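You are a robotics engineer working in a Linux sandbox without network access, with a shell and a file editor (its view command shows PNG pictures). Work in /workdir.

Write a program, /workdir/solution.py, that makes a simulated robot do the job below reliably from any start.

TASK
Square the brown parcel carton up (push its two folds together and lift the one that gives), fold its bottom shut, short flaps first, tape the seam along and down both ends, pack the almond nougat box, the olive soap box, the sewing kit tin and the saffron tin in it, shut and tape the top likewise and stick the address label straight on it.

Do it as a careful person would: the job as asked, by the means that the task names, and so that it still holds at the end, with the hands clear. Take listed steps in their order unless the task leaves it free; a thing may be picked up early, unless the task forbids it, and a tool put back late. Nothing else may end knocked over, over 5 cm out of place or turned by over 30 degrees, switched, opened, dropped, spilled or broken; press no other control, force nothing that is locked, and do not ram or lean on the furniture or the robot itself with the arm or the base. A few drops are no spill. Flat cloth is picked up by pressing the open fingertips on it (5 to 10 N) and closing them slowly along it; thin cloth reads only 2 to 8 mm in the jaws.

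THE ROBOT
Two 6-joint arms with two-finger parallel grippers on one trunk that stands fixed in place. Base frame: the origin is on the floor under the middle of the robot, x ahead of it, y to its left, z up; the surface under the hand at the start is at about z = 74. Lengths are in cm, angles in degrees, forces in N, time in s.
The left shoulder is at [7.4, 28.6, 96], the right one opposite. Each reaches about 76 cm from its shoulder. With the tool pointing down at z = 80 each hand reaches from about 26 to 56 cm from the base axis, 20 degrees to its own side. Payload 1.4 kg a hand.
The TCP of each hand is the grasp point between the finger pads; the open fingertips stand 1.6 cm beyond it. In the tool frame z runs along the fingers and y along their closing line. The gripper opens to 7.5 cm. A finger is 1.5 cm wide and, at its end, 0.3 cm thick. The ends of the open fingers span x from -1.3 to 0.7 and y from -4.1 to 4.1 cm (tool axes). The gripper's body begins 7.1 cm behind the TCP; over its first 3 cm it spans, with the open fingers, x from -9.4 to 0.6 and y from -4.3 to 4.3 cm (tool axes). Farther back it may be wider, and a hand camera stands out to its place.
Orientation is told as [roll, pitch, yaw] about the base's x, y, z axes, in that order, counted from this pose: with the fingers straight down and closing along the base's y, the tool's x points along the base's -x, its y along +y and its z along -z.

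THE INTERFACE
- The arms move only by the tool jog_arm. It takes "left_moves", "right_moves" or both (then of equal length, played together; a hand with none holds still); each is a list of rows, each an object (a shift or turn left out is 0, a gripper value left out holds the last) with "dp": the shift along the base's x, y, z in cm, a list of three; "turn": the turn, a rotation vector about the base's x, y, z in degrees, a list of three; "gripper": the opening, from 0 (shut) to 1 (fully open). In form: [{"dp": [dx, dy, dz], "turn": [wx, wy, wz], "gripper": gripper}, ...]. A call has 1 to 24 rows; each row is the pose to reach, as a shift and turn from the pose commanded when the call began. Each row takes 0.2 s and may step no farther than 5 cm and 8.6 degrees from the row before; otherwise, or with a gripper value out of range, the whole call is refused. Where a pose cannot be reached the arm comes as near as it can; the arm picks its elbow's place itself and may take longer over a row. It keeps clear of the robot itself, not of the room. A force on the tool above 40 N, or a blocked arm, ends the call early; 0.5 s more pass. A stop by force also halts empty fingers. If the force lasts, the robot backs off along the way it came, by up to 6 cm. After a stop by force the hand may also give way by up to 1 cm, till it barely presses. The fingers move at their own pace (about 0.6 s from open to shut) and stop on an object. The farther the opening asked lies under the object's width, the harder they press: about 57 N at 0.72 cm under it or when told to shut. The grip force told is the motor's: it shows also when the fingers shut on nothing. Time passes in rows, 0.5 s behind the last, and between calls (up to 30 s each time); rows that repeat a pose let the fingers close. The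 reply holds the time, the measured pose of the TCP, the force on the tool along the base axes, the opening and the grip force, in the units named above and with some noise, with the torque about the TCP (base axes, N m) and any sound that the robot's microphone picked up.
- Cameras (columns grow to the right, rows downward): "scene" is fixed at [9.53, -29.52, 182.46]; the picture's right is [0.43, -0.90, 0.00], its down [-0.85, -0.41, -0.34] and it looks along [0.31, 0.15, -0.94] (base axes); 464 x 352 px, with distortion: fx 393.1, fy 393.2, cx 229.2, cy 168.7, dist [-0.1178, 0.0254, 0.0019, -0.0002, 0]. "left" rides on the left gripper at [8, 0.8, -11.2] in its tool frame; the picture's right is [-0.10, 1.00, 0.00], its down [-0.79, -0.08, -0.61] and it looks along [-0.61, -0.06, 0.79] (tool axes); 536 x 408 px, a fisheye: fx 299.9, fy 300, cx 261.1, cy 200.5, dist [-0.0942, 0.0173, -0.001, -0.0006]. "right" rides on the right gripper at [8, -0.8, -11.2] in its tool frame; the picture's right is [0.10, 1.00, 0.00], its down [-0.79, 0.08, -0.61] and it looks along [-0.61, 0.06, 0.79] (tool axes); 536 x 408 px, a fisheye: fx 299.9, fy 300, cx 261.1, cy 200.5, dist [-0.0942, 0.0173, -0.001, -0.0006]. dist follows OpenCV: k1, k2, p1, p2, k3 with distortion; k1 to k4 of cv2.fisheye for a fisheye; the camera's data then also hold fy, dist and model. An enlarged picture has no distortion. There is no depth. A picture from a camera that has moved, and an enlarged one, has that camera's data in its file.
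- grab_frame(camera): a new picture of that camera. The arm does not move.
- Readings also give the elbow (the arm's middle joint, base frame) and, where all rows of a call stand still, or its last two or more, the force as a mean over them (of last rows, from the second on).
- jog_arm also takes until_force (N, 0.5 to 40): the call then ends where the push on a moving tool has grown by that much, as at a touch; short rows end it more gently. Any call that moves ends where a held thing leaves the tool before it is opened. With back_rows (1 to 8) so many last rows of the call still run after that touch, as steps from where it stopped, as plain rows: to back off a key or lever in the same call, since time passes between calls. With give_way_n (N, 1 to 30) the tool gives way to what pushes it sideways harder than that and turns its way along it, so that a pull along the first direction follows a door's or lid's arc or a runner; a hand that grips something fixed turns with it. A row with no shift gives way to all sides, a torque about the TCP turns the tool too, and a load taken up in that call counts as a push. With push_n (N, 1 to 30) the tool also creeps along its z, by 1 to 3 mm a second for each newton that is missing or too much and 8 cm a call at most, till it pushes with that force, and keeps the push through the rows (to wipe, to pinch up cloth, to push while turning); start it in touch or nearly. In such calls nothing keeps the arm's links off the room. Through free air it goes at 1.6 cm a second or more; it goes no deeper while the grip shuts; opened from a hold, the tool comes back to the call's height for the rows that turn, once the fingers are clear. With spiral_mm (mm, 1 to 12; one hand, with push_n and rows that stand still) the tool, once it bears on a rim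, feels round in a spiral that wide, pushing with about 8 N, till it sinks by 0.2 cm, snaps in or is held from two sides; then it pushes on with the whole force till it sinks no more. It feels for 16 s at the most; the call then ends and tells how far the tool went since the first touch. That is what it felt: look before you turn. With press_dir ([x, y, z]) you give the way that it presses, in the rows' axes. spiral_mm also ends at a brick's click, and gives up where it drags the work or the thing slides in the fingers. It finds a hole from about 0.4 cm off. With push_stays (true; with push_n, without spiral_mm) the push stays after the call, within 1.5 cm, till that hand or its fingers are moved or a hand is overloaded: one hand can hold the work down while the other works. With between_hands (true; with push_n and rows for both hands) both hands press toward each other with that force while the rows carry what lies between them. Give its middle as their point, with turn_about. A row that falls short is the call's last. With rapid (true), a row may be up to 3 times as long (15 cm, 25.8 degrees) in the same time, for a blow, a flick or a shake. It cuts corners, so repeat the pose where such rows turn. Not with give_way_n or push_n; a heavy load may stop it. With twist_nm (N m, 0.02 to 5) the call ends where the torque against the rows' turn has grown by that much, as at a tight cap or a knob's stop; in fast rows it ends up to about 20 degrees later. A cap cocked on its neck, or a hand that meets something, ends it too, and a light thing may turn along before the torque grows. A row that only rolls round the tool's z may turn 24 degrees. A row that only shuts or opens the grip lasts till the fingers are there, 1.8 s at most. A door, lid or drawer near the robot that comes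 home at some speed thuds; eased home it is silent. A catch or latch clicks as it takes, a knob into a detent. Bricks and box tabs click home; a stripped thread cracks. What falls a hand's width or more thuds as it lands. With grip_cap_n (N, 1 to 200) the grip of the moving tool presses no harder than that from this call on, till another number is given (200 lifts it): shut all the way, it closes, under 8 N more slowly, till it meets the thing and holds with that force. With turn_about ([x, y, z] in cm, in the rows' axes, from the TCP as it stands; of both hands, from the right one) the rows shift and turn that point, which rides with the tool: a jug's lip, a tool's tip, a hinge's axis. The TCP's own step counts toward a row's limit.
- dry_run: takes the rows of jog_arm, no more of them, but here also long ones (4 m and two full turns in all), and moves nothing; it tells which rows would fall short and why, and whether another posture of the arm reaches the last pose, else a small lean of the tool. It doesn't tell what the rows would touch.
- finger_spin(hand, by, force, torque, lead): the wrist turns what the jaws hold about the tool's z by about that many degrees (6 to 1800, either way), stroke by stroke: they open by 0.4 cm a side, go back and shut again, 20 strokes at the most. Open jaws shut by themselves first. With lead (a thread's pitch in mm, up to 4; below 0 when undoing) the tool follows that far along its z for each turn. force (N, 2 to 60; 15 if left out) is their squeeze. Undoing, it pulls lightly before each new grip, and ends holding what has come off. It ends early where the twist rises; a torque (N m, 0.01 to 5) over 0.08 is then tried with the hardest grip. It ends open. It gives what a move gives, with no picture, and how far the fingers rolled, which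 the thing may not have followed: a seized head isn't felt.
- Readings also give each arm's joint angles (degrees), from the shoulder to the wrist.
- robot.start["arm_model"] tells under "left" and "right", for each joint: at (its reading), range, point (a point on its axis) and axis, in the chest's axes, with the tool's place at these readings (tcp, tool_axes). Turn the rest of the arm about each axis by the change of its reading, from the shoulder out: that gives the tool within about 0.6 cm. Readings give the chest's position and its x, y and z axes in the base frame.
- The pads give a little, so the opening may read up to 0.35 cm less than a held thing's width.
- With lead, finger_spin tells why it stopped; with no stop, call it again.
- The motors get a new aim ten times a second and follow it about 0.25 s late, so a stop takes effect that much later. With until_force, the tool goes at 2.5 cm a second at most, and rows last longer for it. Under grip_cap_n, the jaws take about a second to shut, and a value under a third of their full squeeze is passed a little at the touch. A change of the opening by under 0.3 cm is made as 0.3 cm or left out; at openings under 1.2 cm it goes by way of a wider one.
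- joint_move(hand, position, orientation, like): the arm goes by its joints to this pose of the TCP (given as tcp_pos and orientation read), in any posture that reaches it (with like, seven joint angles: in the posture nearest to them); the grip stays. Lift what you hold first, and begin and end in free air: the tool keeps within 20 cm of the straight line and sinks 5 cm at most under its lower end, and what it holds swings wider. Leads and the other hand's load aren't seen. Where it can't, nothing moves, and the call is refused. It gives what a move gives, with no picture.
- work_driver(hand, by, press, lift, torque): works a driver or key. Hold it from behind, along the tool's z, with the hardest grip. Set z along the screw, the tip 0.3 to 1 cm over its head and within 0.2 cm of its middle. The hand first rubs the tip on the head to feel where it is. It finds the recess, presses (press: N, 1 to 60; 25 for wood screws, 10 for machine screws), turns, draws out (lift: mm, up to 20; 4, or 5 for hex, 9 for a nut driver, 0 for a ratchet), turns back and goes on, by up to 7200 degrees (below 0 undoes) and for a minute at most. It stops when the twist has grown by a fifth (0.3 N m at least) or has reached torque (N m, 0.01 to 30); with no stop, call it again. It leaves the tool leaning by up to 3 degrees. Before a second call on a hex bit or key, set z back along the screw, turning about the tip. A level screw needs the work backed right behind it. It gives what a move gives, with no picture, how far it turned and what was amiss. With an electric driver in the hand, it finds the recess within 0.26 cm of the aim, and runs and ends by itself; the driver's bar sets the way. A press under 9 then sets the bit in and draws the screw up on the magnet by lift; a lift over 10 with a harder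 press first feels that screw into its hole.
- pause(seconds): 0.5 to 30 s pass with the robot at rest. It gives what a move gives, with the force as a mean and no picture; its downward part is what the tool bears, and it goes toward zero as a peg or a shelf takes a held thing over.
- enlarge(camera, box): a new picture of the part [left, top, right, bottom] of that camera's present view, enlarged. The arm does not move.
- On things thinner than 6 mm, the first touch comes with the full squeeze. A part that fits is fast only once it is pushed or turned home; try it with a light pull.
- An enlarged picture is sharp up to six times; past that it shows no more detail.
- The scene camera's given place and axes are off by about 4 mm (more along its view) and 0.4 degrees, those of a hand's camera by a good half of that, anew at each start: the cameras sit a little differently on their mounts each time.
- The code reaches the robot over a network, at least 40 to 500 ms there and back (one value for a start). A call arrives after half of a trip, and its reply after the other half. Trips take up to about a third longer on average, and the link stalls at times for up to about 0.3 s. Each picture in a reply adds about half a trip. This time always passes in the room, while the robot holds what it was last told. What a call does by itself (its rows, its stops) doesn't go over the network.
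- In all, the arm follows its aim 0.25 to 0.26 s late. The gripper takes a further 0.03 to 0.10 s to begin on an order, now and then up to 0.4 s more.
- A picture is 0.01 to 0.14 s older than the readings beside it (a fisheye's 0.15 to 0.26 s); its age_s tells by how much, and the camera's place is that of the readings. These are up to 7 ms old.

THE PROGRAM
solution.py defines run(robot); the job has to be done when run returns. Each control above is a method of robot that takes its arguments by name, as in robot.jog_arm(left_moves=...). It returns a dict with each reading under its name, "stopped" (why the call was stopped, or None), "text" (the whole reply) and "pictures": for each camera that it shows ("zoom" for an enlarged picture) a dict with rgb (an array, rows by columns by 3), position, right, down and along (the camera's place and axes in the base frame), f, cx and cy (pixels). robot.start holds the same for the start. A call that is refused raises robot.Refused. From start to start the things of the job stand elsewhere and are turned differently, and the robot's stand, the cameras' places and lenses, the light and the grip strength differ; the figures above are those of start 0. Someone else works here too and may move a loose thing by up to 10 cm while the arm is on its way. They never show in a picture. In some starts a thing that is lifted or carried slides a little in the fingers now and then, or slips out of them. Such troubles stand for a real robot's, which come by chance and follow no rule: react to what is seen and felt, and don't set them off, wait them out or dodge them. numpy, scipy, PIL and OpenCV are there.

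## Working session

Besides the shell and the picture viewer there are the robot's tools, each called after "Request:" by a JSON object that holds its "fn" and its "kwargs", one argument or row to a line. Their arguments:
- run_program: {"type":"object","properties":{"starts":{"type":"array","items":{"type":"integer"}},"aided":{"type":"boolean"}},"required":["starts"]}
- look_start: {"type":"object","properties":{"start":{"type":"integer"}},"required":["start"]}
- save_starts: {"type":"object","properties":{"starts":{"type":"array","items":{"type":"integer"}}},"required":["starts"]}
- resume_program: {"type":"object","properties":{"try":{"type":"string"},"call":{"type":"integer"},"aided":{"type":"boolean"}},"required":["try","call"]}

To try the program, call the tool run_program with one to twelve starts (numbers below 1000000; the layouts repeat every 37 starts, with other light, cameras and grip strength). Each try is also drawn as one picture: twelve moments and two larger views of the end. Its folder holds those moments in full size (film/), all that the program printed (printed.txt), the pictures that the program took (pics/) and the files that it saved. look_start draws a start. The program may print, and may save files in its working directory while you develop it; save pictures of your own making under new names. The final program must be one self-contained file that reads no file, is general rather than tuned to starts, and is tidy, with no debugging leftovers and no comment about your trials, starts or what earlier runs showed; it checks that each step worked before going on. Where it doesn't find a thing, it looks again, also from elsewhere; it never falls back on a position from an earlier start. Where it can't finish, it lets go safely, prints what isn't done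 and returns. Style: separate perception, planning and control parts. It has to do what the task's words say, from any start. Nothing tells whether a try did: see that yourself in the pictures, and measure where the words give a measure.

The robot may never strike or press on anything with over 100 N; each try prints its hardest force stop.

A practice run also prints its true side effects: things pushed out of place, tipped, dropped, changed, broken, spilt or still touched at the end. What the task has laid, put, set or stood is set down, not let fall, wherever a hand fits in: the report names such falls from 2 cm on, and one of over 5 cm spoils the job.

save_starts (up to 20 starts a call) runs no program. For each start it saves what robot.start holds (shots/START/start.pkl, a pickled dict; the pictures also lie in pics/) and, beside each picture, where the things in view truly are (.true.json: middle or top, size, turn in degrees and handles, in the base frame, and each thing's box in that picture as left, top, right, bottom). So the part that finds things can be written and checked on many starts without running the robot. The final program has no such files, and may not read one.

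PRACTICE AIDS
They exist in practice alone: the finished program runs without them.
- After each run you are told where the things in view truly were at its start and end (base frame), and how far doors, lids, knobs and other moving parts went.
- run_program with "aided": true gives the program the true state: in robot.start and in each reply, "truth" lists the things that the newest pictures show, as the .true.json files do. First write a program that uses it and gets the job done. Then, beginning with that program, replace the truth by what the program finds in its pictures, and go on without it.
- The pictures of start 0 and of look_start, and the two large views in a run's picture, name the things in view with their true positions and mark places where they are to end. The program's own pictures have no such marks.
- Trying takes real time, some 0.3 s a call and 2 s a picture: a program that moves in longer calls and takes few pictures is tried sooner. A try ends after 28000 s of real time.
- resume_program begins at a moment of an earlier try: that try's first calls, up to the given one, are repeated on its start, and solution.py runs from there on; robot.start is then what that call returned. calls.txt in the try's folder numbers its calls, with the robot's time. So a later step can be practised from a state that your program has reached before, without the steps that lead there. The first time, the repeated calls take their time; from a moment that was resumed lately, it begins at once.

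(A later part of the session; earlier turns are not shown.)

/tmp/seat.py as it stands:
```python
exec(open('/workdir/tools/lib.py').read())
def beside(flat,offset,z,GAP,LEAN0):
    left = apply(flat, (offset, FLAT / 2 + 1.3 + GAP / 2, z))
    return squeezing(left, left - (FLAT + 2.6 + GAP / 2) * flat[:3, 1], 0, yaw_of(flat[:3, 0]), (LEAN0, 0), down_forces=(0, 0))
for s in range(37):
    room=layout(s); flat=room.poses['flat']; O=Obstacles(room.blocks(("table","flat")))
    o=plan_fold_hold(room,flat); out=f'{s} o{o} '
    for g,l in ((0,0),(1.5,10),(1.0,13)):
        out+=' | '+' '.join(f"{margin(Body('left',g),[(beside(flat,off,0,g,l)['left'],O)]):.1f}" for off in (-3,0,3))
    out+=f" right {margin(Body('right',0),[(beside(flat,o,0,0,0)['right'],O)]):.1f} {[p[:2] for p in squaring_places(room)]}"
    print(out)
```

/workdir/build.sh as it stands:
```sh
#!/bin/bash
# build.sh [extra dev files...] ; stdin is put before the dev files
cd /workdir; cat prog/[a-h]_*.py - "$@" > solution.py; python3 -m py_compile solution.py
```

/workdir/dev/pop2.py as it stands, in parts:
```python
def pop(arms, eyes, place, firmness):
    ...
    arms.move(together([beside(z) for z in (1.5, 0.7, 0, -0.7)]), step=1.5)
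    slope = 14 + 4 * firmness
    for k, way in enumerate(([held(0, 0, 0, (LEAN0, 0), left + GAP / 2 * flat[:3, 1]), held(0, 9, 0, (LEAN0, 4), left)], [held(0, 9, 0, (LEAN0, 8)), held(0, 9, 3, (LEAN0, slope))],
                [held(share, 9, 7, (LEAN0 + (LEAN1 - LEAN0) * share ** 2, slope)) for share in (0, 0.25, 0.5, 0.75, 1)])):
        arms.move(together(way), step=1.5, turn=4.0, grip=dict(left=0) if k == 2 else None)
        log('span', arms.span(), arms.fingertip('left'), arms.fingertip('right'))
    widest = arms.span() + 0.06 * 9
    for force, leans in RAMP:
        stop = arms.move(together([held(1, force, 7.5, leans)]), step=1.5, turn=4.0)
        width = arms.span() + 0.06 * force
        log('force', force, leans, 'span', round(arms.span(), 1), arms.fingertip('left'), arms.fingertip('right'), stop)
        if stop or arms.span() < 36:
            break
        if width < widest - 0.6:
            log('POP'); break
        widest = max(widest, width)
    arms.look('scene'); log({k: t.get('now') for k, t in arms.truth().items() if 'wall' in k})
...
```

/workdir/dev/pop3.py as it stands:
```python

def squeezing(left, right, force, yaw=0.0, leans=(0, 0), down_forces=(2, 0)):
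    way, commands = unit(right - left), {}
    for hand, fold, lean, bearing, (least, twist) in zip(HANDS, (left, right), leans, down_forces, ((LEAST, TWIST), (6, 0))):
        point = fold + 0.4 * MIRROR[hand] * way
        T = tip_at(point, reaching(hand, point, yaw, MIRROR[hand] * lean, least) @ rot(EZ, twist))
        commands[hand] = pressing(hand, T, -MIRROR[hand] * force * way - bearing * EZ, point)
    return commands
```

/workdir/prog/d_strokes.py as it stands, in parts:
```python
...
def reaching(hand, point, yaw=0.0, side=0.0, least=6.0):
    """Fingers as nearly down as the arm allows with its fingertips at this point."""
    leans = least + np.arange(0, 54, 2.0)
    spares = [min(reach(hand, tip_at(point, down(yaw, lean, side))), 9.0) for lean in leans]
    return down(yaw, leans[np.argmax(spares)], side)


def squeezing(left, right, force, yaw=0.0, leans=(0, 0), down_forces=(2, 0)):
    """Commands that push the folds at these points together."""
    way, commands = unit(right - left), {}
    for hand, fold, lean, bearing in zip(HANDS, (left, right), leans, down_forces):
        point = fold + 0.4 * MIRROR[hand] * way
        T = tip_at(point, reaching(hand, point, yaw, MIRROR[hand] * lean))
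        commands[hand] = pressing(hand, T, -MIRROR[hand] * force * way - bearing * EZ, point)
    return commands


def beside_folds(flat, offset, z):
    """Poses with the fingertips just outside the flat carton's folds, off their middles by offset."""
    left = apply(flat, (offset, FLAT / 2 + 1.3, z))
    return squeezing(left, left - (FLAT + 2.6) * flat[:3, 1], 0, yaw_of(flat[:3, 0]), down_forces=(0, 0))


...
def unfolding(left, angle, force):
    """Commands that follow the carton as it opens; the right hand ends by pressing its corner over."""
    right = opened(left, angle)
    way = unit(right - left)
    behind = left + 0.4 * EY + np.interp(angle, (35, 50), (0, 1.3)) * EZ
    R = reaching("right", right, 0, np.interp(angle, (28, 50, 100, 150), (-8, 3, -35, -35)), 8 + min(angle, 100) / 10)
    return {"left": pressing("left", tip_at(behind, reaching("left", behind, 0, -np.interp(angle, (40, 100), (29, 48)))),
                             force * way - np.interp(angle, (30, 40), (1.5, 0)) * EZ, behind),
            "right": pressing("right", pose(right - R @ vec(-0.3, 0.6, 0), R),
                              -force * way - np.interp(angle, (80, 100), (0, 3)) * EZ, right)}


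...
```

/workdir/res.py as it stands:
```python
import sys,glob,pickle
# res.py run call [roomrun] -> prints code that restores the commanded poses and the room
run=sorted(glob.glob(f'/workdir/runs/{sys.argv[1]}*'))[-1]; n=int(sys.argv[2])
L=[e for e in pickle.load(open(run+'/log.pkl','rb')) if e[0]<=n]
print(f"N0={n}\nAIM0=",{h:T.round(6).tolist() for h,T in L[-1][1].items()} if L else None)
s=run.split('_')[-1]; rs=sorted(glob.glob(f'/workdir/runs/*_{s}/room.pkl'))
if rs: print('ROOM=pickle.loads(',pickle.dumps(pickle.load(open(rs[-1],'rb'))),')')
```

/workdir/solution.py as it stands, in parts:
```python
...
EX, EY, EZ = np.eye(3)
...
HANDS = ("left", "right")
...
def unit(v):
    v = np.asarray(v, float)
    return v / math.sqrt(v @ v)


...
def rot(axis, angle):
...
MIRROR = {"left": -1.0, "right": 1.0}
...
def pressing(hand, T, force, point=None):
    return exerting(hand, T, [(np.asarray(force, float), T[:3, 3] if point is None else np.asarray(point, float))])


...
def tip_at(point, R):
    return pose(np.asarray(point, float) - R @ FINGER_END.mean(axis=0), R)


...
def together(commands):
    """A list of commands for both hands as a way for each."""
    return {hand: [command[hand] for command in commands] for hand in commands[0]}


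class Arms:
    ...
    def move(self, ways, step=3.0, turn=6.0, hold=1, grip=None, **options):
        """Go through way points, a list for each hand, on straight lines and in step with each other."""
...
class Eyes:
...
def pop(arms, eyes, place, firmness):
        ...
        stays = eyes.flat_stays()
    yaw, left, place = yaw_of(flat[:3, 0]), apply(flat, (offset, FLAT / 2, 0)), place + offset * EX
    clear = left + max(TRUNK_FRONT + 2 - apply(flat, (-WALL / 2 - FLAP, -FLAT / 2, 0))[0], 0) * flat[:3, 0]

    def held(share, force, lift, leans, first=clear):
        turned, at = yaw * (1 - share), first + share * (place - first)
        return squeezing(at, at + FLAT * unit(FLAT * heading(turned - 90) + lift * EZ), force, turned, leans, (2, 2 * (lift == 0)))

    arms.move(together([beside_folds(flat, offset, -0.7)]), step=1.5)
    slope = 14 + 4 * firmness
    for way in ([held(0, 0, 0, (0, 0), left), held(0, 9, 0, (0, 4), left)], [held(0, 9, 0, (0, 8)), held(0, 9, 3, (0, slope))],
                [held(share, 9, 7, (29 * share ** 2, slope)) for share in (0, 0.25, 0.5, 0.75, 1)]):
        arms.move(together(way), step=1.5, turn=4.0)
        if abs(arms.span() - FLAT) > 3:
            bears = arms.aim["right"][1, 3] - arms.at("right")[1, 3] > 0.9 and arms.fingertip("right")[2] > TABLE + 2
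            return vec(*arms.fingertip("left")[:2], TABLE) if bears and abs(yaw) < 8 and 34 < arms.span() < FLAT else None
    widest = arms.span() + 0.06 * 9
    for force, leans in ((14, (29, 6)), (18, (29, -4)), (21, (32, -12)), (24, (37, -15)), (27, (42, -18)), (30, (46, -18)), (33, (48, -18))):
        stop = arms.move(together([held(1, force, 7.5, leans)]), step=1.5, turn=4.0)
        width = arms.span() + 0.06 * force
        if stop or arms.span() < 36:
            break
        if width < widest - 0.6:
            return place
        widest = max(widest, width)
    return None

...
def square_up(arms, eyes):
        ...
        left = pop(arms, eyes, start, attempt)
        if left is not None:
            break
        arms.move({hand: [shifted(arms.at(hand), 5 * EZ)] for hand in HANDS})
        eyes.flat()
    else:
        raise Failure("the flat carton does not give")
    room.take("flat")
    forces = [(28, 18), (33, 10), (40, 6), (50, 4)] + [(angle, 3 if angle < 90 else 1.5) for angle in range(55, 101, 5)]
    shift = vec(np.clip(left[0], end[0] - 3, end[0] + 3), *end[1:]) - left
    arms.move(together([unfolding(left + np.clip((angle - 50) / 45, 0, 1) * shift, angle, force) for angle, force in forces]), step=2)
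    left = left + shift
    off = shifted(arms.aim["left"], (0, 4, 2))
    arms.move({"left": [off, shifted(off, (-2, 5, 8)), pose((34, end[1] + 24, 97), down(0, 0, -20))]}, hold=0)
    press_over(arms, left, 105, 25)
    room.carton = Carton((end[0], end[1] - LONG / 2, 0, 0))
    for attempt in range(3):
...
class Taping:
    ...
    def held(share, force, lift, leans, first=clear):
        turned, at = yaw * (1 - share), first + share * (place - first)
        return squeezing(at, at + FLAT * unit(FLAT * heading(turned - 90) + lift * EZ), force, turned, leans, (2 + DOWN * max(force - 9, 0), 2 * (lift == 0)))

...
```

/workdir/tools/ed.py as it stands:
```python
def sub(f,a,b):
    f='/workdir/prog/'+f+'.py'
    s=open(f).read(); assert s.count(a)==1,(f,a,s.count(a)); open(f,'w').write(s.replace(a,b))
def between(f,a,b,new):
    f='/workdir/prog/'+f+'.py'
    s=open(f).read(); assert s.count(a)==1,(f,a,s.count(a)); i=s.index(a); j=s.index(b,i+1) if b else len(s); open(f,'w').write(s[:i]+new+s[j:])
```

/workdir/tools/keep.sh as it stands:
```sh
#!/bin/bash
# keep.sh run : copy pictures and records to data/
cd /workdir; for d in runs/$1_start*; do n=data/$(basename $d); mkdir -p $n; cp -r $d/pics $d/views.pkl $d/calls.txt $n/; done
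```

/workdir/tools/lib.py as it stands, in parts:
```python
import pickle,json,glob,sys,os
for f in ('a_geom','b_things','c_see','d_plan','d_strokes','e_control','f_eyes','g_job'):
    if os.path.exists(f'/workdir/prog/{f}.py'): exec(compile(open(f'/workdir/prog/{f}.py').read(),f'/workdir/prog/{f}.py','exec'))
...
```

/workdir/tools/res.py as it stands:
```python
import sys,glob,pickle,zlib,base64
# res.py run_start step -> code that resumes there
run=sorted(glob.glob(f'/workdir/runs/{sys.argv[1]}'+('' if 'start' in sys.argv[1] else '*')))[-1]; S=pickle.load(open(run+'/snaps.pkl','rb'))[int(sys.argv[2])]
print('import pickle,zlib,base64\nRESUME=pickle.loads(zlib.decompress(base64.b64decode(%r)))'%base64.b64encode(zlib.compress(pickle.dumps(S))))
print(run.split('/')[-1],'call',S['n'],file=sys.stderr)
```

Request:
{"fn": "resume_program", "kwargs": {
  "try": "138_start41",
  "call": 59,
  "aided": true
}}

```text
start 41: the program ran to its end; ended at 141 s after 11 calls; force stops 0; side effects: parcel is still touched; picture: runs/140_start41/film.png
truly, at the start (base frame, cm): brown parcel carton middle [34.4, -6.9, 74.2], turned -106.0 degrees; almond nougat box middle [46.7, -52.8, 75.3], turned 112.0 degrees; brown parcel carton inside top [30.1, -5.7, 82.8], turned -106.0 degrees; olive soap box middle [35.0, -48.8, 75.7], turned 1.0 degrees; sewing kit tin middle [24.9, -42.7, 75.2], turned 164.0 degrees; saffron tin middle [53.7, -35.8, 75.2], turned -25.0 degrees; address label middle [50.4, 31.7, 81.5], turned -70.0 degrees; brown parcel carton right wall middle [28.8, -26.6, 74.5], turned to 2.0 degrees (shut 90.0, open 0.0); brown parcel carton back top flap middle [38.8, -25.8, 75.2], turned to 0.0 degrees (shut 90.0, open 0.0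); brown parcel carton back wall middle [29.8, -23.2, 75.2], turned to 178.0 degrees (shut 90.0, open 0.0); brown parcel carton right bottom flap middle [20.1, -24.2, 74.5], turned to -0.0 degrees (shut 90.0, open 0.0); label feeder middle [52.8, 32.6, 77.7], turned -70.0 degrees; brown parcel carton back bottom flap middle [20.7, -20.7, 75.2], turned to 0.0 degrees (shut 90.0, open 0.0); red tape gun middle [40.0, 14.9, 76.9], turned -2.0 degrees; softener insert middle [32.5, -63.6, 75.9], turned -87.0 degrees; liquid detergent gate middle [45.0, -64.0, 76.8], turned -85.0 degrees
truly, at the end (base frame, cm): brown parcel carton middle [42.6, -13.7, 74.8], turned -91.0 degrees; almond nougat box middle [46.7, -52.8, 75.3], turned 112.0 degrees; brown parcel carton inside top [37.8, -13.4, 83.3], turned -91.0 degrees; olive soap box middle [35.0, -48.8, 75.7], turned 1.0 degrees; sewing kit tin middle [24.9, -42.7, 75.2], turned 164.0 degrees; saffron tin middle [53.7, -35.9, 75.2], turned -25.0 degrees; address label middle [50.4, 31.7, 81.5], turned -70.0 degrees; brown parcel carton left wall middle [42.6, -10.1, 76.2], turned to 7.0 degrees (shut 90.0, open 0.0); brown parcel carton right wall middle [42.1, -34.1, 76.3], turned to 7.0 degrees (shut 90.0, open 0.0); brown parcel carton left top flap middle [51.6, -10.3, 76.6], turned to -0.0 degrees (shut 90.0, open 0.0); brown parcel carton right top flap middle [51.1, -34.3, 76.8], turned to 1.2 degrees (shut 90.0, open 0.0); brown parcel carton back wall middle [42.1, -30.5, 77.7], turned to 173.0 degrees (shut 90.0, open 0.0); brown parcel carton back top flap middle [51.5, -30.7, 78.1], turned to -0.7 degrees (shut 90.0, open 0.0); brown parcel carton front top flap middle [52.0, -13.9, 75.3], turned to 0.5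 degrees (shut 90.0, open 0.0); brown parcel carton left bottom flap middle [33.6, -9.9, 75.8], turned to -0.5 degrees (shut 90.0, open 0.0); brown parcel carton right bottom flap middle [33.2, -33.9, 76.0], turned to 0.6 degrees (shut 90.0, open 0.0)
truly, parts that move: brown parcel carton right wall turns from 90 (shut) to 0 (open) degrees: 2 at the start, 2 to 7 on the way, 7 at the end; brown parcel carton back top flap turns from 90 (shut) to 0 (open) degrees: 0 at the start, -0.7 to 0 on the way, -0.7 at the end; brown parcel carton back wall turns from 90 (shut) to 0 (open) degrees: 178 at the start, 173 to 178 on the way, 173 at the end; brown parcel carton right bottom flap turns from 90 (shut) to 0 (open) degrees: -0 at the start, -0 to 0.6 on the way, 0.6 at the end; brown parcel carton back bottom flap turns from 90 (shut) to 0 (open) degrees: 0 at the start, 0 to 0 on the way, 0 at the end; brown parcel carton left bottom flap turns from 90 (shut) to 0 (open) degrees: 0 at the start, -0.5 to 0 on the way, -0.5 at the end; brown parcel carton left wall turns from 90 (shut) to 0 (open) degrees: 2 at the start, 2 to 7 on the way, 7 at the end; brown parcel carton left top flap turns from 90 (shut) to 0 (open) degrees: 0 at the start, 0 to 0 on the way, -0 at the end
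FAILED square the carton up Failure('end of test')
```

```bash
cd /workdir; cat runs/140_start41/log.txt
```

```text
== 1 square the carton up [59] t121
span 41.27533420014853 [40.63  3.62 74.11] [ 28.77 -35.91  73.9 ]
span 41.05546226570617 [45.86  1.91 74.18] [ 34.01 -37.32  76.62]
span 40.696008567089315 [46.19 -1.22 74.42] [ 44.3  -41.33  81.03]
force 12 (29, 10) span 40.5 [45.92 -1.98 74.63] [ 44.36 -41.98  81.12] None
force 14 (29, 6) span 40.4 [45.87 -2.03 74.59] [ 44.37 -41.91  81.1 ] None
force 16 (29, 2) span 40.3 [45.86 -2.12 74.61] [ 44.35 -41.86  81.2 ] None
  STOP 68 square_up/pop stopped in row 3 (left hand): the arm was blocked (hand on something outside); the commanded pose is now the m
force 18 (29, -4) span 41.4 [45.87 -1.65 74.32] [ 44.76 -42.42  81.15] stopped in row 3 (left hand): the arm was blocked (hand on something outside); the commanded pose is now the measured one
{'left wall': 7.0, 'right wall': 7.0, 'back wall': 173.0}
FAILED 69 Failure('end of test') pop:2718 < square_up:2064 < run:2889
```

```bash
cd /workdir; export OMP_NUM_THREADS=1 OPENBLAS_NUM_THREADS=1; sed -n 66,70p runs/140_start41/calls.txt | cut -c1-600; echo; sed -n 67,70p runs/138_start41/calls.txt | cut -c1-500;  echo; sed -n 80,88p runs/138_start41/calls.txt | cut -c1-300; grep -h "blocked" runs/1[23]*/log.txt | cut -c1-90 | sort | uniq -c | sort -rn | head -40
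```

```text
66 137.7 s jog_arm
67 138.7 s jog_arm
68 139.7 s jog_arm
69 141.4 s jog_arm
70 141.4 s grab_frame

67 140.1 s jog_arm
68 141.3 s jog_arm
69 143.0 s jog_arm
70 144.2 s jog_arm

80 159.0 s jog_arm
81 160.2 s jog_arm
82 161.3 s jog_arm
83 162.5 s jog_arm
84 163.7 s jog_arm
85 164.9 s jog_arm
86 165.9 s jog_arm
87 166.6 s jog_arm
88 166.6 s enlarge
      2   STOP 167 tape_seam/take_gun stopped in row 24 (left hand): the arm was blocked; the comm
      1   STOP 99 roll/roll stopped in row 15 (left hand): the arm was blocked (forearm on somethi
      1   STOP 87 square_up stopped in row 1 (right hand): the arm was blocked (hand on something 
      1   STOP 69 square_up/pop stopped in row 3 (left hand): the arm was blocked (hand on somethi
      1   STOP 497 tape_seam/take_gun stopped in row 24 (left hand): the arm was blocked; the comm
      1   STOP 435 tape_seam/take_gun stopped in row 24 (left hand): the arm was blocked; the comm
      1   STOP 424 return_gun/travel stopped in row 5 (left hand): the arm was blocked; the comman
      1   STOP 423 return_gun/travel stopped in row 5 (left hand): the arm was blocked; the comman
      1   STOP 422 return_gun/travel stopped in row 15 (left hand): the arm was blocked; the comma
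      1   STOP 391 last_wall/roll stopped in row 17 (left hand): the arm was blocked; the commande
      1   STOP 375 tape_seam/take_gun stopped in row 4 (left hand): the arm was blocked; the comma
      1   STOP 361 tape_seam/take_gun stopped in row 24 (left hand): the arm was blocked; the comm
      1   STOP 341 tape_seam/return_gun stopped in row 18 (left hand): the arm was blocked; the co
      1   STOP 229 turn_over/lay_down stopped in row 10 (left hand): the arm was blocked (hand on 
      1   STOP 212 turn_over/lay_down stopped in row 20 (left hand): the arm was blocked (hand on 
      1   STOP 211 turn_over/lay_down stopped in row 14 (left hand): the arm was blocked (hand on 
      1   STOP 203 return_gun/travel stopped in row 5 (left hand): the arm was blocked; the comman
      1   STOP 202 return_gun/travel stopped in row 5 (left hand): the arm was blocked; the comman
      1   STOP 201 return_gun/travel stopped in row 13 (left hand): the arm was blocked; the comma
      1   STOP 195 tape_seam/return_gun stopped in row 18 (left hand): the arm was blocked; the co
      1   STOP 185 return_gun/travel stopped in row 24 (left hand): the arm was blocked; the comma
      1   STOP 184 return_gun/travel stopped in row 12 (left hand): the arm was blocked; the comma
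      1   STOP 17 square_up/pop stopped in row 3 (left hand): the arm was blocked (hand on somethi
      1   STOP 163 roll/roll stopped in row 20 (left hand): the arm was blocked; the commanded pos
      1   STOP 156 return_gun/travel stopped in row 24 (left hand): the arm was blocked; the comma
      1   STOP 122 tape_seam/take_gun stopped in row 4 (left hand): the arm was blocked; the comma
      1   STOP 109 square_up/pop stopped in row 3 (left hand): the arm was blocked (hand on someth
      1   STOP 108 roll/roll stopped in row 4 (left hand): the arm was blocked; the commanded pose
      1   STOP 106 roll/roll stopped in row 3 (left hand): the arm was blocked; the commanded pose
      1   STOP 105 _run_code/tape_seam stopped in row 15 (right hand): the arm was blocked (hand o
      1   STOP 101 roll/roll stopped in row 4 (left hand): the arm was blocked (forearm on somethi
```

```bash
cd /workdir; export OMP_NUM_THREADS=1 OPENBLAS_NUM_THREADS=1
sed -i 's/stop = arms.move(together(\[held(1, force, 7.5, leans)\]), step=1.5, turn=4.0)/stop = arms.move(together([held(1, force, 7.5, leans)]), step=2.0, turn=5.0, hold=0)/' dev/pop2.py
(python3 tools/res.py 138_start41 1; cat <<'EOF'
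LAST=1; GAP=0; LEAN0=0; LEAN1=29; DOWN=0.0; LEAST=10; TWIST=12
RAMP=((14,(34,6)), (17,(39,-2)), (20,(43,-8)), (23,(46,-12)), (26,(48,-15)), (29,(50,-18)), (32,(52,-18)))
EOF
) | ./build.sh dev/pop2.py dev/pop3.py dev/log.py
```

```text
138_start41 call 59
```

Request:
{"fn": "resume_program", "kwargs": {
  "try": "138_start41",
  "call": 59,
  "aided": true
}}

```text
start 41: the program ran to its end; ended at 140 s after 10 calls; force stops 0; side effects: parcel is still touched; parcel left is still touched; parcel right is still touched; parcel back is still touched; picture: runs/141_start41/film.png
truly, at the start (base frame, cm): brown parcel carton middle [34.4, -6.9, 74.2], turned -106.0 degrees; almond nougat box middle [46.7, -52.8, 75.3], turned 112.0 degrees; brown parcel carton inside top [30.1, -5.7, 82.8], turned -106.0 degrees; olive soap box middle [35.0, -48.8, 75.7], turned 1.0 degrees; sewing kit tin middle [24.9, -42.7, 75.2], turned 164.0 degrees; saffron tin middle [53.7, -35.8, 75.2], turned -25.0 degrees; address label middle [50.4, 31.7, 81.5], turned -70.0 degrees; brown parcel carton right wall middle [28.8, -26.6, 74.5], turned to 2.0 degrees (shut 90.0, open 0.0); brown parcel carton back top flap middle [38.8, -25.8, 75.2], turned to 0.0 degrees (shut 90.0, open 0.0); brown parcel carton back wall middle [29.8, -23.2, 75.2], turned to 178.0 degrees (shut 90.0, open 0.0); brown parcel carton right bottom flap middle [20.1, -24.2, 74.5], turned to -0.0 degrees (shut 90.0, open 0.0); label feeder middle [52.8, 32.6, 77.7], turned -70.0 degrees; brown parcel carton back bottom flap middle [20.7, -20.7, 75.2], turned to 0.0 degrees (shut 90.0, open 0.0); red tape gun middle [40.0, 14.9, 76.9], turned -2.0 degrees; softener insert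 middle [32.5, -63.6, 75.9], turned -87.0 degrees; liquid detergent gate middle [45.0, -64.0, 76.8], turned -85.0 degrees
truly, at the end (base frame, cm): brown parcel carton middle [42.5, -13.7, 74.3], turned -92.0 degrees; almond nougat box middle [46.7, -52.8, 75.3], turned 112.0 degrees; brown parcel carton inside top [38.0, -13.7, 83.0], turned -92.0 degrees; olive soap box middle [35.0, -48.8, 75.7], turned 1.0 degrees; sewing kit tin middle [24.9, -42.7, 75.2], turned 164.0 degrees; saffron tin middle [53.7, -35.8, 75.2], turned -25.0 degrees; address label middle [50.4, 31.7, 81.5], turned -70.0 degrees; brown parcel carton left wall middle [42.6, -9.0, 79.1], turned to 30.5 degrees (shut 90.0, open 0.0); brown parcel carton right wall middle [42.0, -33.2, 78.4], turned to 30.5 degrees (shut 90.0, open 0.0); brown parcel carton left top flap middle [51.6, -9.2, 79.1], turned to -0.0 degrees (shut 90.0, open 0.0); brown parcel carton right top flap middle [51.0, -33.4, 78.4], turned to -0.1 degrees (shut 90.0, open 0.0); brown parcel carton back wall middle [42.1, -28.4, 83.2], turned to 149.5 degrees (shut 90.0, open 0.0); brown parcel carton back top flap middle [51.5, -28.7, 83.2], turned to -0.0 degrees (shut 90.0, open 0.0); brown parcel carton right bottom flap middle [33.0, -32.9, 78.4], turned to -0.1 degrees (shut 90.0, open 0.0); brown parcel carton left bottom flap middle [33.6, -8.7, 79.1], turned to -0.0 degrees (shut 90.0, open 0.0); brown parcel carton front top flap middle [51.9, -13.9, 74.4], turned to 1.0 degrees (shut 90.0, open 0.0)
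truly, parts that move: brown parcel carton right wall turns from 90 (shut) to 0 (open) degrees: 2 at the start, 2 to 30.5 on the way, 30.5 at the end; brown parcel carton back top flap turns from 90 (shut) to 0 (open) degrees: 0 at the start, 0 to 0 on the way, -0 at the end; brown parcel carton back wall turns from 90 (shut) to 0 (open) degrees: 178 at the start, 149.5 to 178 on the way, 149.5 at the end; brown parcel carton right bottom flap turns from 90 (shut) to 0 (open) degrees: -0 at the start, -0.1 to -0 on the way, -0.1 at the end; brown parcel carton back bottom flap turns from 90 (shut) to 0 (open) degrees: 0 at the start, 0 to 0 on the way, 0 at the end; brown parcel carton left bottom flap turns from 90 (shut) to 0 (open) degrees: 0 at the start, 0 to 0 on the way, -0 at the end; brown parcel carton left wall turns from 90 (shut) to 0 (open) degrees: 2 at the start, 2 to 30.5 on the way, 30.5 at the end; brown parcel carton left top flap turns from 90 (shut) to 0 (open) degrees: 0 at the start, 0 to 0 on the way, -0 at the end
FAILED square the carton up Failure('end of test')
```

```bash
cd /workdir; cat runs/141_start41/log.txt
```

```text
== 1 square the carton up [59] t121
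span 41.26942477296488 [40.75  3.69 74.15] [ 28.85 -35.82  73.94]
span 41.05938542372469 [45.78  2.   74.14] [ 33.92 -37.22  76.71]
span 40.69516075494969 [46.1  -1.17 74.42] [ 44.39 -41.29  81.07]
force 14 (34, 6) span 40.4 [45.97 -1.63 74.58] [ 44.36 -41.44  81.23] None
force 17 (39, -2) span 40.3 [45.96 -1.71 74.64] [ 44.48 -41.49  81.  ] None
force 20 (43, -8) span 39.0 [45.77 -2.33 74.87] [ 44.57 -40.66  81.74] None
POP
{'left wall': 30.5, 'right wall': 30.5, 'back wall': 149.5}
FAILED 68 Failure('end of test') pop:2718 < square_up:2064 < run:2889
```

```bash
cd /workdir; export OMP_NUM_THREADS=1 OPENBLAS_NUM_THREADS=1; rm -rf /tmp/prog_bak; cp -r prog /tmp/prog_bak
python3 - <<'EOF'
exec(open('tools/ed.py').read())
between('d_strokes','def squeezing(','def beside_folds','''def squeezing(left, right, force, yaw=0.0, leans=(0, 0), down_forces=(2, 0)):
    """Commands that push the folds at these points together. A corner of the left fingertip leads, level with the fold's hinge."""
    way, commands = unit(right - left), {}
    for hand, fold, lean, bearing, (least, twist) in zip(HANDS, (left, right), leans, down_forces, ((10, 12), (6, 0))):
        point = fold + 0.4 * MIRROR[hand] * way
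        T = tip_at(point, reaching(hand, point, yaw, MIRROR[hand] * lean, least) @ rot(EZ, twist))
        commands[hand] = pressing(hand, T, -MIRROR[hand] * force * way - bearing * EZ, point)
    return commands


''')
sub('g_job','arms.move(together([beside_folds(flat, offset, -0.7)]), step=1.5)','arms.move(together([beside_folds(flat, offset, z) for z in (1.5, 0.7, 0, -0.7)]), step=1.5)')
sub('g_job','''((14, (29, 6)), (18, (29, -4)), (21, (32, -12)), (24, (37, -15)), (27, (42, -18)), (30, (46, -18)), (33, (48, -18))):
        stop = arms.move(together([held(1, force, 7.5, leans)]), step=1.5, turn=4.0)''','''((14, (33, 6)), (17, (38, -2)), (20, (42, -8)), (23, (45, -12)), (26, (47, -15)), (29, (49, -18)), (32, (51, -18))):
        stop = arms.move(together([held(1, force, 7.5, leans)]), step=2.0, turn=5.0, hold=0)''')
sub('g_job','''    forces = [(28, 18)''','''    forces = [(28, 18)''')
EOF
grep -n "np.interp(angle, (40, 100), (29, 48))" prog/d_strokes.py; sed -i 's/-np.interp(angle, (40, 100), (29, 48))/-np.interp(angle, (40, 100), (35, 48))/' prog/d_strokes.py; python3 /tmp/seat.py 2>&1 | cut -c1-24 | tr '\n' ';'; echo "" | ./build.sh dev/log.py; wc solution.py
```

```text
100:    return {"left": pressing("left", tip_at(behind, reaching("left", behind, 0, -np.interp(angle, (40, 100), (29, 48)))),
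0 o0  | 0.3 3.2 3.7 | -0;1 o3  | 4.1 4.1 3.7 | 1.;2 o0  | 2.8 2.2 1.5 | 0.;3 o0  | 5.8 4.9 3.8 | 3.;4 o3  | 2.4 1.6 2.1 | 0.;5 o0  | 4.0 3.6 2.8 | 1.;6 o0  | 3.6 2.7 2.1 | 1.;7 o0  | 2.8 2.2 1.5 | 0.;8 o0  | 1.0 1.3 1.3 | -0;9 o1.5  | 3.7 2.7 2.2 | ;10 o0  | 1.0 0.5 -0.0 | ;11 o1.5  | 2.3 1.9 1.8 |;12 o0  | 2.5 1.9 1.3 | 0;13 o0  | 1.9 1.3 0.7 | -;14 o0  | 2.4 2.6 2.3 | 0;15 o0  | -0.4 2.4 2.0 | ;16 o3  | 3.8 4.5 5.1 | 1;17 o0  | 5.8 5.5 4.9 | 3;18 o0  | 2.8 2.2 1.5 | 0;19 o1.5  | 2.4 2.0 1.4 |;20 o0  | 1.4 1.7 1.3 | -;21 o0  | 2.2 2.5 1.8 | 1;22 o0  | 2.0 1.4 1.0 | -;23 o0  | 0.4 0.1 -0.5 | ;24 o0  | -0.4 2.6 2.6 | ;25 o0  | -0.6 2.4 5.4 | ;26 o1.5  | 0.6 0.4 1.3 |;27 o0  | 2.8 2.2 1.5 | 0;28 o0  | 5.1 5.1 4.3 | 2;29 o3  | 2.8 2.9 2.2 | 1;30 o0  | 2.8 2.2 1.5 | 0;31 o0  | 2.3 2.6 2.0 | 0;32 o0  | 1.3 0.9 0.3 | -;33 o0  | 2.8 2.2 1.5 | 0;34 o-1.5  | 1.4 0.6 -0.0;35 o0  | 4.9 5.8 2.8 | 2;36 o1.5  | -2.3 -0.8 1.9;  2852  18666 147396 solution.py
```

Request:
{"fn": "run_program", "kwargs": {
  "starts": [52,8,1],
  "aided": true
}}

```text
start 52: the program ran to its end; ended at 1374 s after 457 calls; force stops 0; side effects: none; picture: runs/142_start52/film.png
truly, at the start (base frame, cm): almond nougat box middle [32.0, -46.9, 75.3], turned -152.0 degrees; brown parcel carton inside top [32.8, -1.0, 82.8], turned -67.0 degrees; olive soap box middle [36.1, -34.0, 75.7], turned -89.0 degrees; sewing kit tin middle [54.1, -35.6, 75.2], turned 39.0 degrees; saffron tin middle [47.0, -48.4, 75.2], turned 169.0 degrees; address label middle [55.8, 36.7, 81.5], turned -76.0 degrees; brown parcel carton left bottom flap middle [27.3, 0.5, 74.9], turned to 0.0 degrees (shut 90.0, open 0.0); brown parcel carton back bottom flap middle [34.8, -18.6, 75.2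], turned to 0.0 degrees (shut 90.0, open 0.0); brown parcel carton left wall middle [35.6, 4.0, 74.9], turned to 2.0 degrees (shut 90.0, open 0.0); brown parcel carton front bottom flap middle [28.3, -2.9, 74.2], turned to 0.0 degrees (shut 90.0, open 0.0); brown parcel carton back wall middle [43.5, -14.9, 75.2], turned to 178.0 degrees (shut 90.0, open 0.0); brown parcel carton left top flap middle [43.9, 7.5, 74.9], turned to 0.0 degrees (shut 90.0, open 0.0); brown parcel carton front top flap middle [45.6, 4.4, 74.2], turned to 0.0 degrees (shut 90.0, open 0.0); brown parcel carton back top flap middle [52.2, -11.3, 75.2], turned to 0.0 degrees (shut 90.0, open 0.0); red tape gun middle [43.4, 21.7, 76.9], turned 1.0 degrees; softener insert middle [37.5, -58.6, 75.9], turned -87.0 degrees
truly, at the end (base frame, cm): brown parcel carton middle [47.3, -1.9, 79.2], turned -91.0 degrees; address label middle [34.2, -1.6, 84.5], turned -179.0 degrees; brown parcel carton left top flap middle [39.0, 5.8, 83.9], turned to 89.9 degrees (shut 90.0, open 0.0); brown parcel carton left wall middle [38.9, 10.2, 79.2], turned to 87.8 degrees (shut 90.0, open 0.0); softener insert middle [37.5, -58.6, 75.9], turned -87.0 degrees; red tape gun middle [44.3, 21.0, 76.9], turned 0.0 degrees; brown parcel carton back top flap middle [34.3, -2.2, 84.3], turned to 90.2 degrees (shut 90.0, open 0.0); drawer front panel middle [33.3, -75.0, 77.6], turned -90.0 degrees; brown parcel carton back wall middle [30.0, -2.1, 79.2], turned to 92.2 degrees (shut 90.0, open 0.0); brown parcel carton front top flap middle [43.0, -1.8, 84.3], turned to 90.2 degrees (shut 90.0, open 0.0); liquid detergent gate middle [50.0, -59.0, 76.8], turned -85.0 degrees
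truly, parts that move: brown parcel carton left bottom flap turns from 90 (shut) to 0 (open) degrees: 0 at the start, -0.1 to 154.6 on the way, 89.7 at the end; brown parcel carton back bottom flap turns from 90 (shut) to 0 (open) degrees: 0 at the start, -2.3 to 90.5 on the way, 90 at the end; brown parcel carton left wall turns from 90 (shut) to 0 (open) degrees: 2 at the start, 2 to 135 on the way, 87.8 at the end; brown parcel carton front bottom flap turns from 90 (shut) to 0 (open) degrees: 0 at the start, -1.6 to 90.4 on the way, 90 at the end; brown parcel carton back wall turns from 90 (shut) to 0 (open) degrees: 178 at the start, 45 to 178 on the way, 92.2 at the end; brown parcel carton left top flap turns from 90 (shut) to 0 (open) degrees: 0 at the start, 0 to 111.9 on the way, 89.9 at the end; brown parcel carton front top flap turns from 90 (shut) to 0 (open) degrees: 0 at the start, -2.1 to 90.3 on the way, 90.2 at the end; brown parcel carton back top flap turns from 90 (shut) to 0 (open) degrees: 0 at the start, -1.9 to 90.3 on the way, 90.2 at the end

start 8: the program ran to its end; ended at 1550 s after 501 calls; force stops 0; side effects: none; picture: runs/142_start8/film.png
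truly, at the start (base frame, cm): almond nougat box middle [45.5, -51.7, 75.3], turned 177.0 degrees; brown parcel carton inside top [41.8, -2.2, 82.8], turned -98.0 degrees; olive soap box middle [50.3, -40.0, 75.7], turned 107.0 degrees; sewing kit tin middle [68.9, -39.1, 75.2], turned 77.0 degrees; saffron tin middle [66.0, -27.7, 75.2], turned 113.0 degrees; address label middle [55.6, 33.1, 81.5], turned -90.0 degrees; brown parcel carton left bottom flap middle [37.8, 1.9, 74.9], turned to 0.0 degrees (shut 90.0, open 0.0); brown parcel carton back bottom flap middle [34.7, -18.4, 75.2], turned to 0.0 degrees (shut 90.0, open 0.0); brown parcel carton front bottom flap middle [36.9, -1.5, 74.2], turned to 0.0 degrees (shut 90.0, open 0.0); brown parcel carton back wall middle [44.0, -19.6, 75.2], turned to 178.0 degrees (shut 90.0, open 0.0); brown parcel carton left wall middle [46.7, 0.7, 74.9], turned to 2.0 degrees (shut 90.0, open 0.0); brown parcel carton back top flap middle [53.3, -20.9, 75.2], turned to 0.0 degrees (shut 90.0, open 0.0); brown parcel carton left top flap middle [55.6, -0.5, 74.9], turned to 0.0 degrees (shut 90.0, open 0.0); brown parcel carton front top flap middle [55.6, -4.0, 74.2], turned to 0.0 degrees (shut 90.0, open 0.0); red tape gun middle [54.8, 17.5, 76.9], turned 0.0 degrees
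truly, at the end (base frame, cm): brown parcel carton middle [49.8, -5.8, 79.2], turned -90.0 degrees; address label middle [36.2, -5.8, 84.5], turned 180.0 degrees; brown parcel carton left top flap middle [41.3, 1.8, 83.9], turned to 89.9 degrees (shut 90.0, open 0.0); brown parcel carton left wall middle [41.2, 6.2, 79.2], turned to 87.8 degrees (shut 90.0, open 0.0); brown parcel carton back top flap middle [36.8, -6.3, 84.3], turned to 90.2 degrees (shut 90.0, open 0.0); softener insert middle [47.5, -63.6, 75.9], turned -87.0 degrees
truly, parts that move: brown parcel carton left bottom flap turns from 90 (shut) to 0 (open) degrees: 0 at the start, 0 to 158.7 on the way, 89.7 at the end; brown parcel carton back bottom flap turns from 90 (shut) to 0 (open) degrees: 0 at the start, -5.2 to 90.5 on the way, 90 at the end; brown parcel carton front bottom flap turns from 90 (shut) to 0 (open) degrees: 0 at the start, -1.5 to 90.4 on the way, 90 at the end; brown parcel carton back wall turns from 90 (shut) to 0 (open) degrees: 178 at the start, 45 to 178 on the way, 92.2 at the end; brown parcel carton left wall turns from 90 (shut) to 0 (open) degrees: 2 at the start, 2 to 135 on the way, 87.8 at the end; brown parcel carton back top flap turns from 90 (shut) to 0 (open) degrees: 0 at the start, -0.4 to 90.3 on the way, 90.2 at the end; brown parcel carton left top flap turns from 90 (shut) to 0 (open) degrees: 0 at the start, 0 to 112.4 on the way, 89.9 at the end; brown parcel carton front top flap turns from 90 (shut) to 0 (open) degrees: 0 at the start, -2.3 to 90.3 on the way, 90.2 at the end

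start 1: the program ran to its end; ended at 1241 s after 437 calls; force stops 0; side effects: none; picture: runs/142_start1/film.png
truly, at the start (base frame, cm): almond nougat box middle [44.2, -50.7, 75.3], turned -75.0 degrees; brown parcel carton inside top [34.4, -1.3, 82.8], turned -87.0 degrees; olive soap box middle [39.4, -35.0, 75.7], turned -173.0 degrees; sewing kit tin middle [58.8, -41.1, 75.2], turned -42.0 degrees; saffron tin middle [58.4, -27.3, 75.2], turned -28.0 degrees; address label middle [58.0, 37.4, 81.5], turned -93.0 degrees; brown parcel carton left bottom flap middle [29.7, 2.0, 74.9], turned to 0.0 degrees (shut 90.0, open 0.0); brown parcel carton front bottom flap middle [29.5, -1.5, 74.2], turned to 0.0 degrees (shut 90.0, open 0.0); brown parcel carton left wall middle [38.7, 2.4, 74.9], turned to 2.0 degrees (shut 90.0, open 0.0); brown parcel carton left top flap middle [47.7, 2.8, 74.9], turned to 0.0 degrees (shut 90.0, open 0.0); brown parcel carton front top flap middle [48.2, -0.6, 74.2], turned to 0.0 degrees (shut 90.0, open 0.0); brown parcel carton back bottom flap middle [30.3, -18.5, 75.2], turned to 0.0 degrees (shut 90.0, open 0.0); brown parcel carton back wall middle [39.7, -18.1, 75.2], turned to 178.0 degrees (shut 90.0, open 0.0); brown parcel carton right bottom flap middle [30.8, -22.0, 74.5], turned to -0.0 degrees (shut 90.0, open 0.0); softener insert middle [42.5, -58.6, 75.9], turned -87.0 degrees; red tape gun middle [47.0, 22.3, 76.9], turned 2.0 degrees
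truly, at the end (base frame, cm): brown parcel carton middle [50.2, -1.1, 79.2], turned -93.0 degrees; address label middle [37.1, -0.6, 84.5], turned 177.0 degrees; brown parcel carton left top flap middle [42.1, 6.9, 83.9], turned to 89.9 degrees (shut 90.0, open 0.0); brown parcel carton left wall middle [42.1, 11.2, 79.2], turned to 87.9 degrees (shut 90.0, open 0.0); softener insert middle [42.5, -58.6, 75.9], turned -87.0 degrees; brown parcel carton back top flap middle [37.2, -1.1, 84.3], turned to 90.2 degrees (shut 90.0, open 0.0); red tape gun middle [47.7, 21.6, 76.9], turned 2.0 degrees; brown parcel carton back wall middle [32.9, -0.8, 79.2], turned to 92.1 degrees (shut 90.0, open 0.0); drawer front panel middle [38.3, -75.0, 77.6], turned -90.0 degrees; brown parcel carton front top flap middle [45.9, -0.9, 84.3], turned to 90.2 degrees (shut 90.0, open 0.0)
truly, parts that move: brown parcel carton left bottom flap turns from 90 (shut) to 0 (open) degrees: 0 at the start, 0 to 154.5 on the way, 89.7 at the end; brown parcel carton front bottom flap turns from 90 (shut) to 0 (open) degrees: 0 at the start, -0.9 to 90.4 on the way, 90 at the end; brown parcel carton left wall turns from 90 (shut) to 0 (open) degrees: 2 at the start, 2 to 135 on the way, 87.9 at the end; brown parcel carton left top flap turns from 90 (shut) to 0 (open) degrees: 0 at the start, 0 to 112 on the way, 89.9 at the end; brown parcel carton front top flap turns from 90 (shut) to 0 (open) degrees: 0 at the start, -2.1 to 90.3 on the way, 90.2 at the end; brown parcel carton back bottom flap turns from 90 (shut) to 0 (open) degrees: 0 at the start, -4.6 to 90.5 on the way, 90 at the end; brown parcel carton back wall turns from 90 (shut) to 0 (open) degrees: 178 at the start, 45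 to 178 on the way, 92.1 at the end; brown parcel carton right bottom flap turns from 90 (shut) to 0 (open) degrees: -0 at the start, -1.1 to 163.3 on the way, 89.7 at the end
```

```bash
cd /workdir; tools/keep.sh 142 >/dev/null 2>&1; cat tools/lg.py; for s in 52 8 1; do echo "#### $s"; cat runs/142_start$s/log.txt | grep -v "find \|close_look\|bounds\|flat_stays\|goods\| flat flat" | cut -c1-170 | grep -v "sight_roller\|gun_grip\| carton " ; done
```

```text
import sys,glob,re
# lg.py run step_first step_last [regex to keep] [regex to drop]
run=sorted(glob.glob(f'/workdir/runs/{sys.argv[1]}'+('' if 'start' in sys.argv[1] else '*')))
for r in run:
    print('####',r.split('/')[-1]); step=-1
    for l in open(r+'/log.txt'):
        m=re.match(r'== (\d+)',l)
        if m: step=int(m.group(1)); continue
        if not int(sys.argv[2])<=step<=int(sys.argv[3]): continue
        if len(sys.argv)>4 and not re.search(sys.argv[4],l): continue
        if len(sys.argv)>5 and re.search(sys.argv[5],l): continue
        l=l.strip().replace("'",'').replace('left: ','L').replace('right: ','R').replace('near: ','N').replace('far: ','F').replace('/carton box','').replace('corner','c').replace(' tilt 90','').replace(' 90. ]',']').replace(', ',',')
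        l=re.sub(r' +',' ',l).replace('[ ','[').replace(' ]',']'); l=re.sub(r' dz -?0\.[0-3]','',l); l=re.sub(r'(\d\.\d)\d',r'\1',l); l=re.sub(r'(\d)\.(?=[ \]])',r'\1',l).replace(' 90]',']')
        print(step,l[:150])
#### 52
== 0 look the table over [1] t0
  [56] calibrate [[0.2, -0.2, -0.3, 0.8, 0.6, 2.0], [-0.5, -0.5, 0.6, 0.4, -2.9, 2.2]] flat err [-0.3, 0.0, 0.0] -0 scene [-0.3, -0.2, 0.6] [(1206, 0.12)] cpu 12
== 2 fold the bottom shut [77] t194
  [121] flaps_stay (('left', 'right'), 95) True
  [151] flaps_stay (('near', 'far'), 53) True
== 3 tape the bottom [158] t472
  HEARD 196 last_wall/roll snap
  [216] taped () True
  [227] bottom_up () False
== 5 pack the almond nougat box [239] t703
  [250] packed True [('nougat', [-3.8, 1.7, -3.1], 2)]
== 6 pack the olive soap box [250] t740
  [262] packed True [('nougat', [-3.8, 1.7, -3.3], 1), ('soap', [4.3, 1.7, -3.1], 3)]
== 7 pack the sewing kit tin [262] t770
  [276] packed True [('nougat', [-3.8, 1.7, -3.4], 0), ('soap', [4.3, 1.7, -3.1], 3), ('kit', [-3.8, 2.2, -0.9], 0)]
== 8 pack the saffron tin [276] t804
  [287] packed True [('nougat', [-3.8, 1.7, -3.4], 0), ('soap', [4.3, 1.7, -3.1], 3), ('kit', [-3.8, 2.2, -0.9], 0), ('tin', [3.7, 2.0, -0.2], 3)]
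== 9 fold the top shut [287] t834
  SHORT 339 fold_top/twist_in right row 11 (row 11: the arm would meet the robot's body; short by 0.5 cm and 5.0 degrees)
  [356] flaps_stay (('near', 'far'), 53) True
== 10 tape the top [362] t1099
  HEARD 384 lay/roll snap, rip
  HEARD 400 last_wall/roll snap, rip, snap
  [420] taped () True
== 11 stick the label on [423] t1258
  [442] held_label [0.7, 0.2, 0.0] [0.0, 0.0, 5.4]
  [457] stuck_label [-4.7, 0.4, 5.8] 2 true [-4.1, 0.4, 5.1] 2 tilt 0
== done [457] t1373
#### 8
== 0 look the table over [1] t0
  [52] calibrate [[0.3, 0.3, 0.4, -1.1, 1.8, -2.5], [-0.2, 0.5, -0.2, 0.1, 0.9, -0.5]] flat err [0.1, -0.0, 0.0] 0 scene [0.2, -0.3, 0.1] [(970, 0.09)] cpu 11
== 2 fold the bottom shut [73] t192
  [117] flaps_stay (('left', 'right'), 95) True
  [146] flaps_stay (('near', 'far'), 53) True
== 3 tape the bottom [146] t458
  HEARD 184 last_wall/roll snap
  [204] taped () True
  [214] bottom_up () False
== 5 pack the almond nougat box [226] t701
  STOP 232 pack stopped in row 6 (right hand): the held thing left the tool; the commanded pose is now the measured one
  [234] astray ('almond nougat box',) True
  STOP 240 pack stopped in row 6 (right hand): the held thing left the tool; the commanded pose is now the measured one
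  [242] astray ('almond nougat box',) True
  [255] packed True [('nougat', [-4.2, 1.3, -3.2], 1)]
== 6 pack the olive soap box [255] t786
  [268] packed True [('nougat', [-4.2, 1.3, -3.2], 2), ('soap', [3.8, 1.7, -3.1], 4)]
== 7 pack the sewing kit tin [268] t820
  [285] packed True [('nougat', [-4.2, 1.3, -3.2], 1), ('soap', [3.8, 1.7, -3.1], 4), ('kit', [-4.0, 3.4, -0.8], 1)]
== 8 pack the saffron tin [285] t866
  STOP 292 pack/travel stopped in row 6 (right hand): the held thing left the tool; the commanded pose is now the measured one
  [296] astray ('saffron tin',) True
  route lacks right schedule/route 1.3 3
  route lacks right schedule/route 1.2 3
  [316] packed True [('nougat', [-4.2, 1.3, -3.4], 0), ('soap', [3.8, 1.7, -3.1], 3), ('kit', [-4.0, 3.3, -0.9], 0), ('tin', [3.7, 3.0, -0.1], 3)]
== 9 fold the top shut [316] t956
  SHORT 383 fold_top/twist_in right row 9 (row 9: the arm would meet the robot's body; short by 0.3 cm and 3.0 degrees)
  SHORT 384 fold_top/twist_in right row 1 (row 1: the arm would meet the robot's body; short by 0.4 cm and 3.0 degrees)
  [406] flaps_stay (('near', 'far'), 53) True
== 10 tape the top [406] t1260
  HEARD 428 lay/roll snap, rip
  HEARD 443 lay/roll rip, rip, snap, rip
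  HEARD 444 last_wall/roll snap
  [465] taped () True
== 11 stick the label on [468] t1440
  [484] held_label [0.9, -0.0, 0.0] [0.0, 0.0, 1.6]
  [501] stuck_label [-5.0, -0.0, 5.8] 0 true [-4.9, 0.1, 5.1] 0 tilt 0
== done [501] t1548
#### 1
== 0 look the table over [1] t0
  [55] calibrate [[0.6, 0.4, -0.0, -1.4, 1.5, 1.8], [0.1, 0.1, -0.7, 0.0, -0.4, 0.6]] flat err [-0.4, 0.1, 0.0] -0 scene [-0.1, 0.0, 0.5] [(793, 0.1)] cpu 11
== 2 fold the bottom shut [76] t184
  [120] flaps_stay (('left', 'right'), 95) True
  [150] flaps_stay (('near', 'far'), 53) True
== 3 tape the bottom [150] t430
  HEARD 188 last_wall/roll snap
  [208] taped () True
  [219] bottom_up () False
== 5 pack the almond nougat box [231] t646
  [242] packed True [('nougat', [-4.5, 1.3, -3.4], 0)]
== 6 pack the olive soap box [242] t676
  [253] packed True [('nougat', [-4.5, 1.3, -3.4], 0), ('soap', [4.0, 1.4, -3.1], 3)]
== 7 pack the sewing kit tin [253] t704
  [265] packed True [('nougat', [-4.5, 1.3, -3.4], 0), ('soap', [4.0, 1.4, -3.1], 3), ('kit', [-3.7, 1.6, -0.9], 0)]
== 8 pack the saffron tin [265] t735
  [276] packed True [('nougat', [-4.5, 1.3, -3.4], 0), ('soap', [4.0, 1.4, -3.1], 3), ('kit', [-3.7, 1.6, -0.9], 0), ('tin', [4.0, 1.8, -0.2], 3)]
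== 9 fold the top shut [276] t763
  [343] flaps_stay (('near', 'far'), 53) True
== 10 tape the top [343] t986
  HEARD 366 lay/roll snap, rip
  HEARD 382 last_wall/roll snap, rip, snap
  [402] taped () True
== 11 stick the label on [405] t1137
  [421] held_label [0.1, -0.7, 0.0] [0.0, 0.0, 1.9]
  [437] stuck_label [-4.5, 0.0, 5.8] -1 true [-4.2, 0.1, 5.1] -1 tilt 0
== done [437] t1240
```

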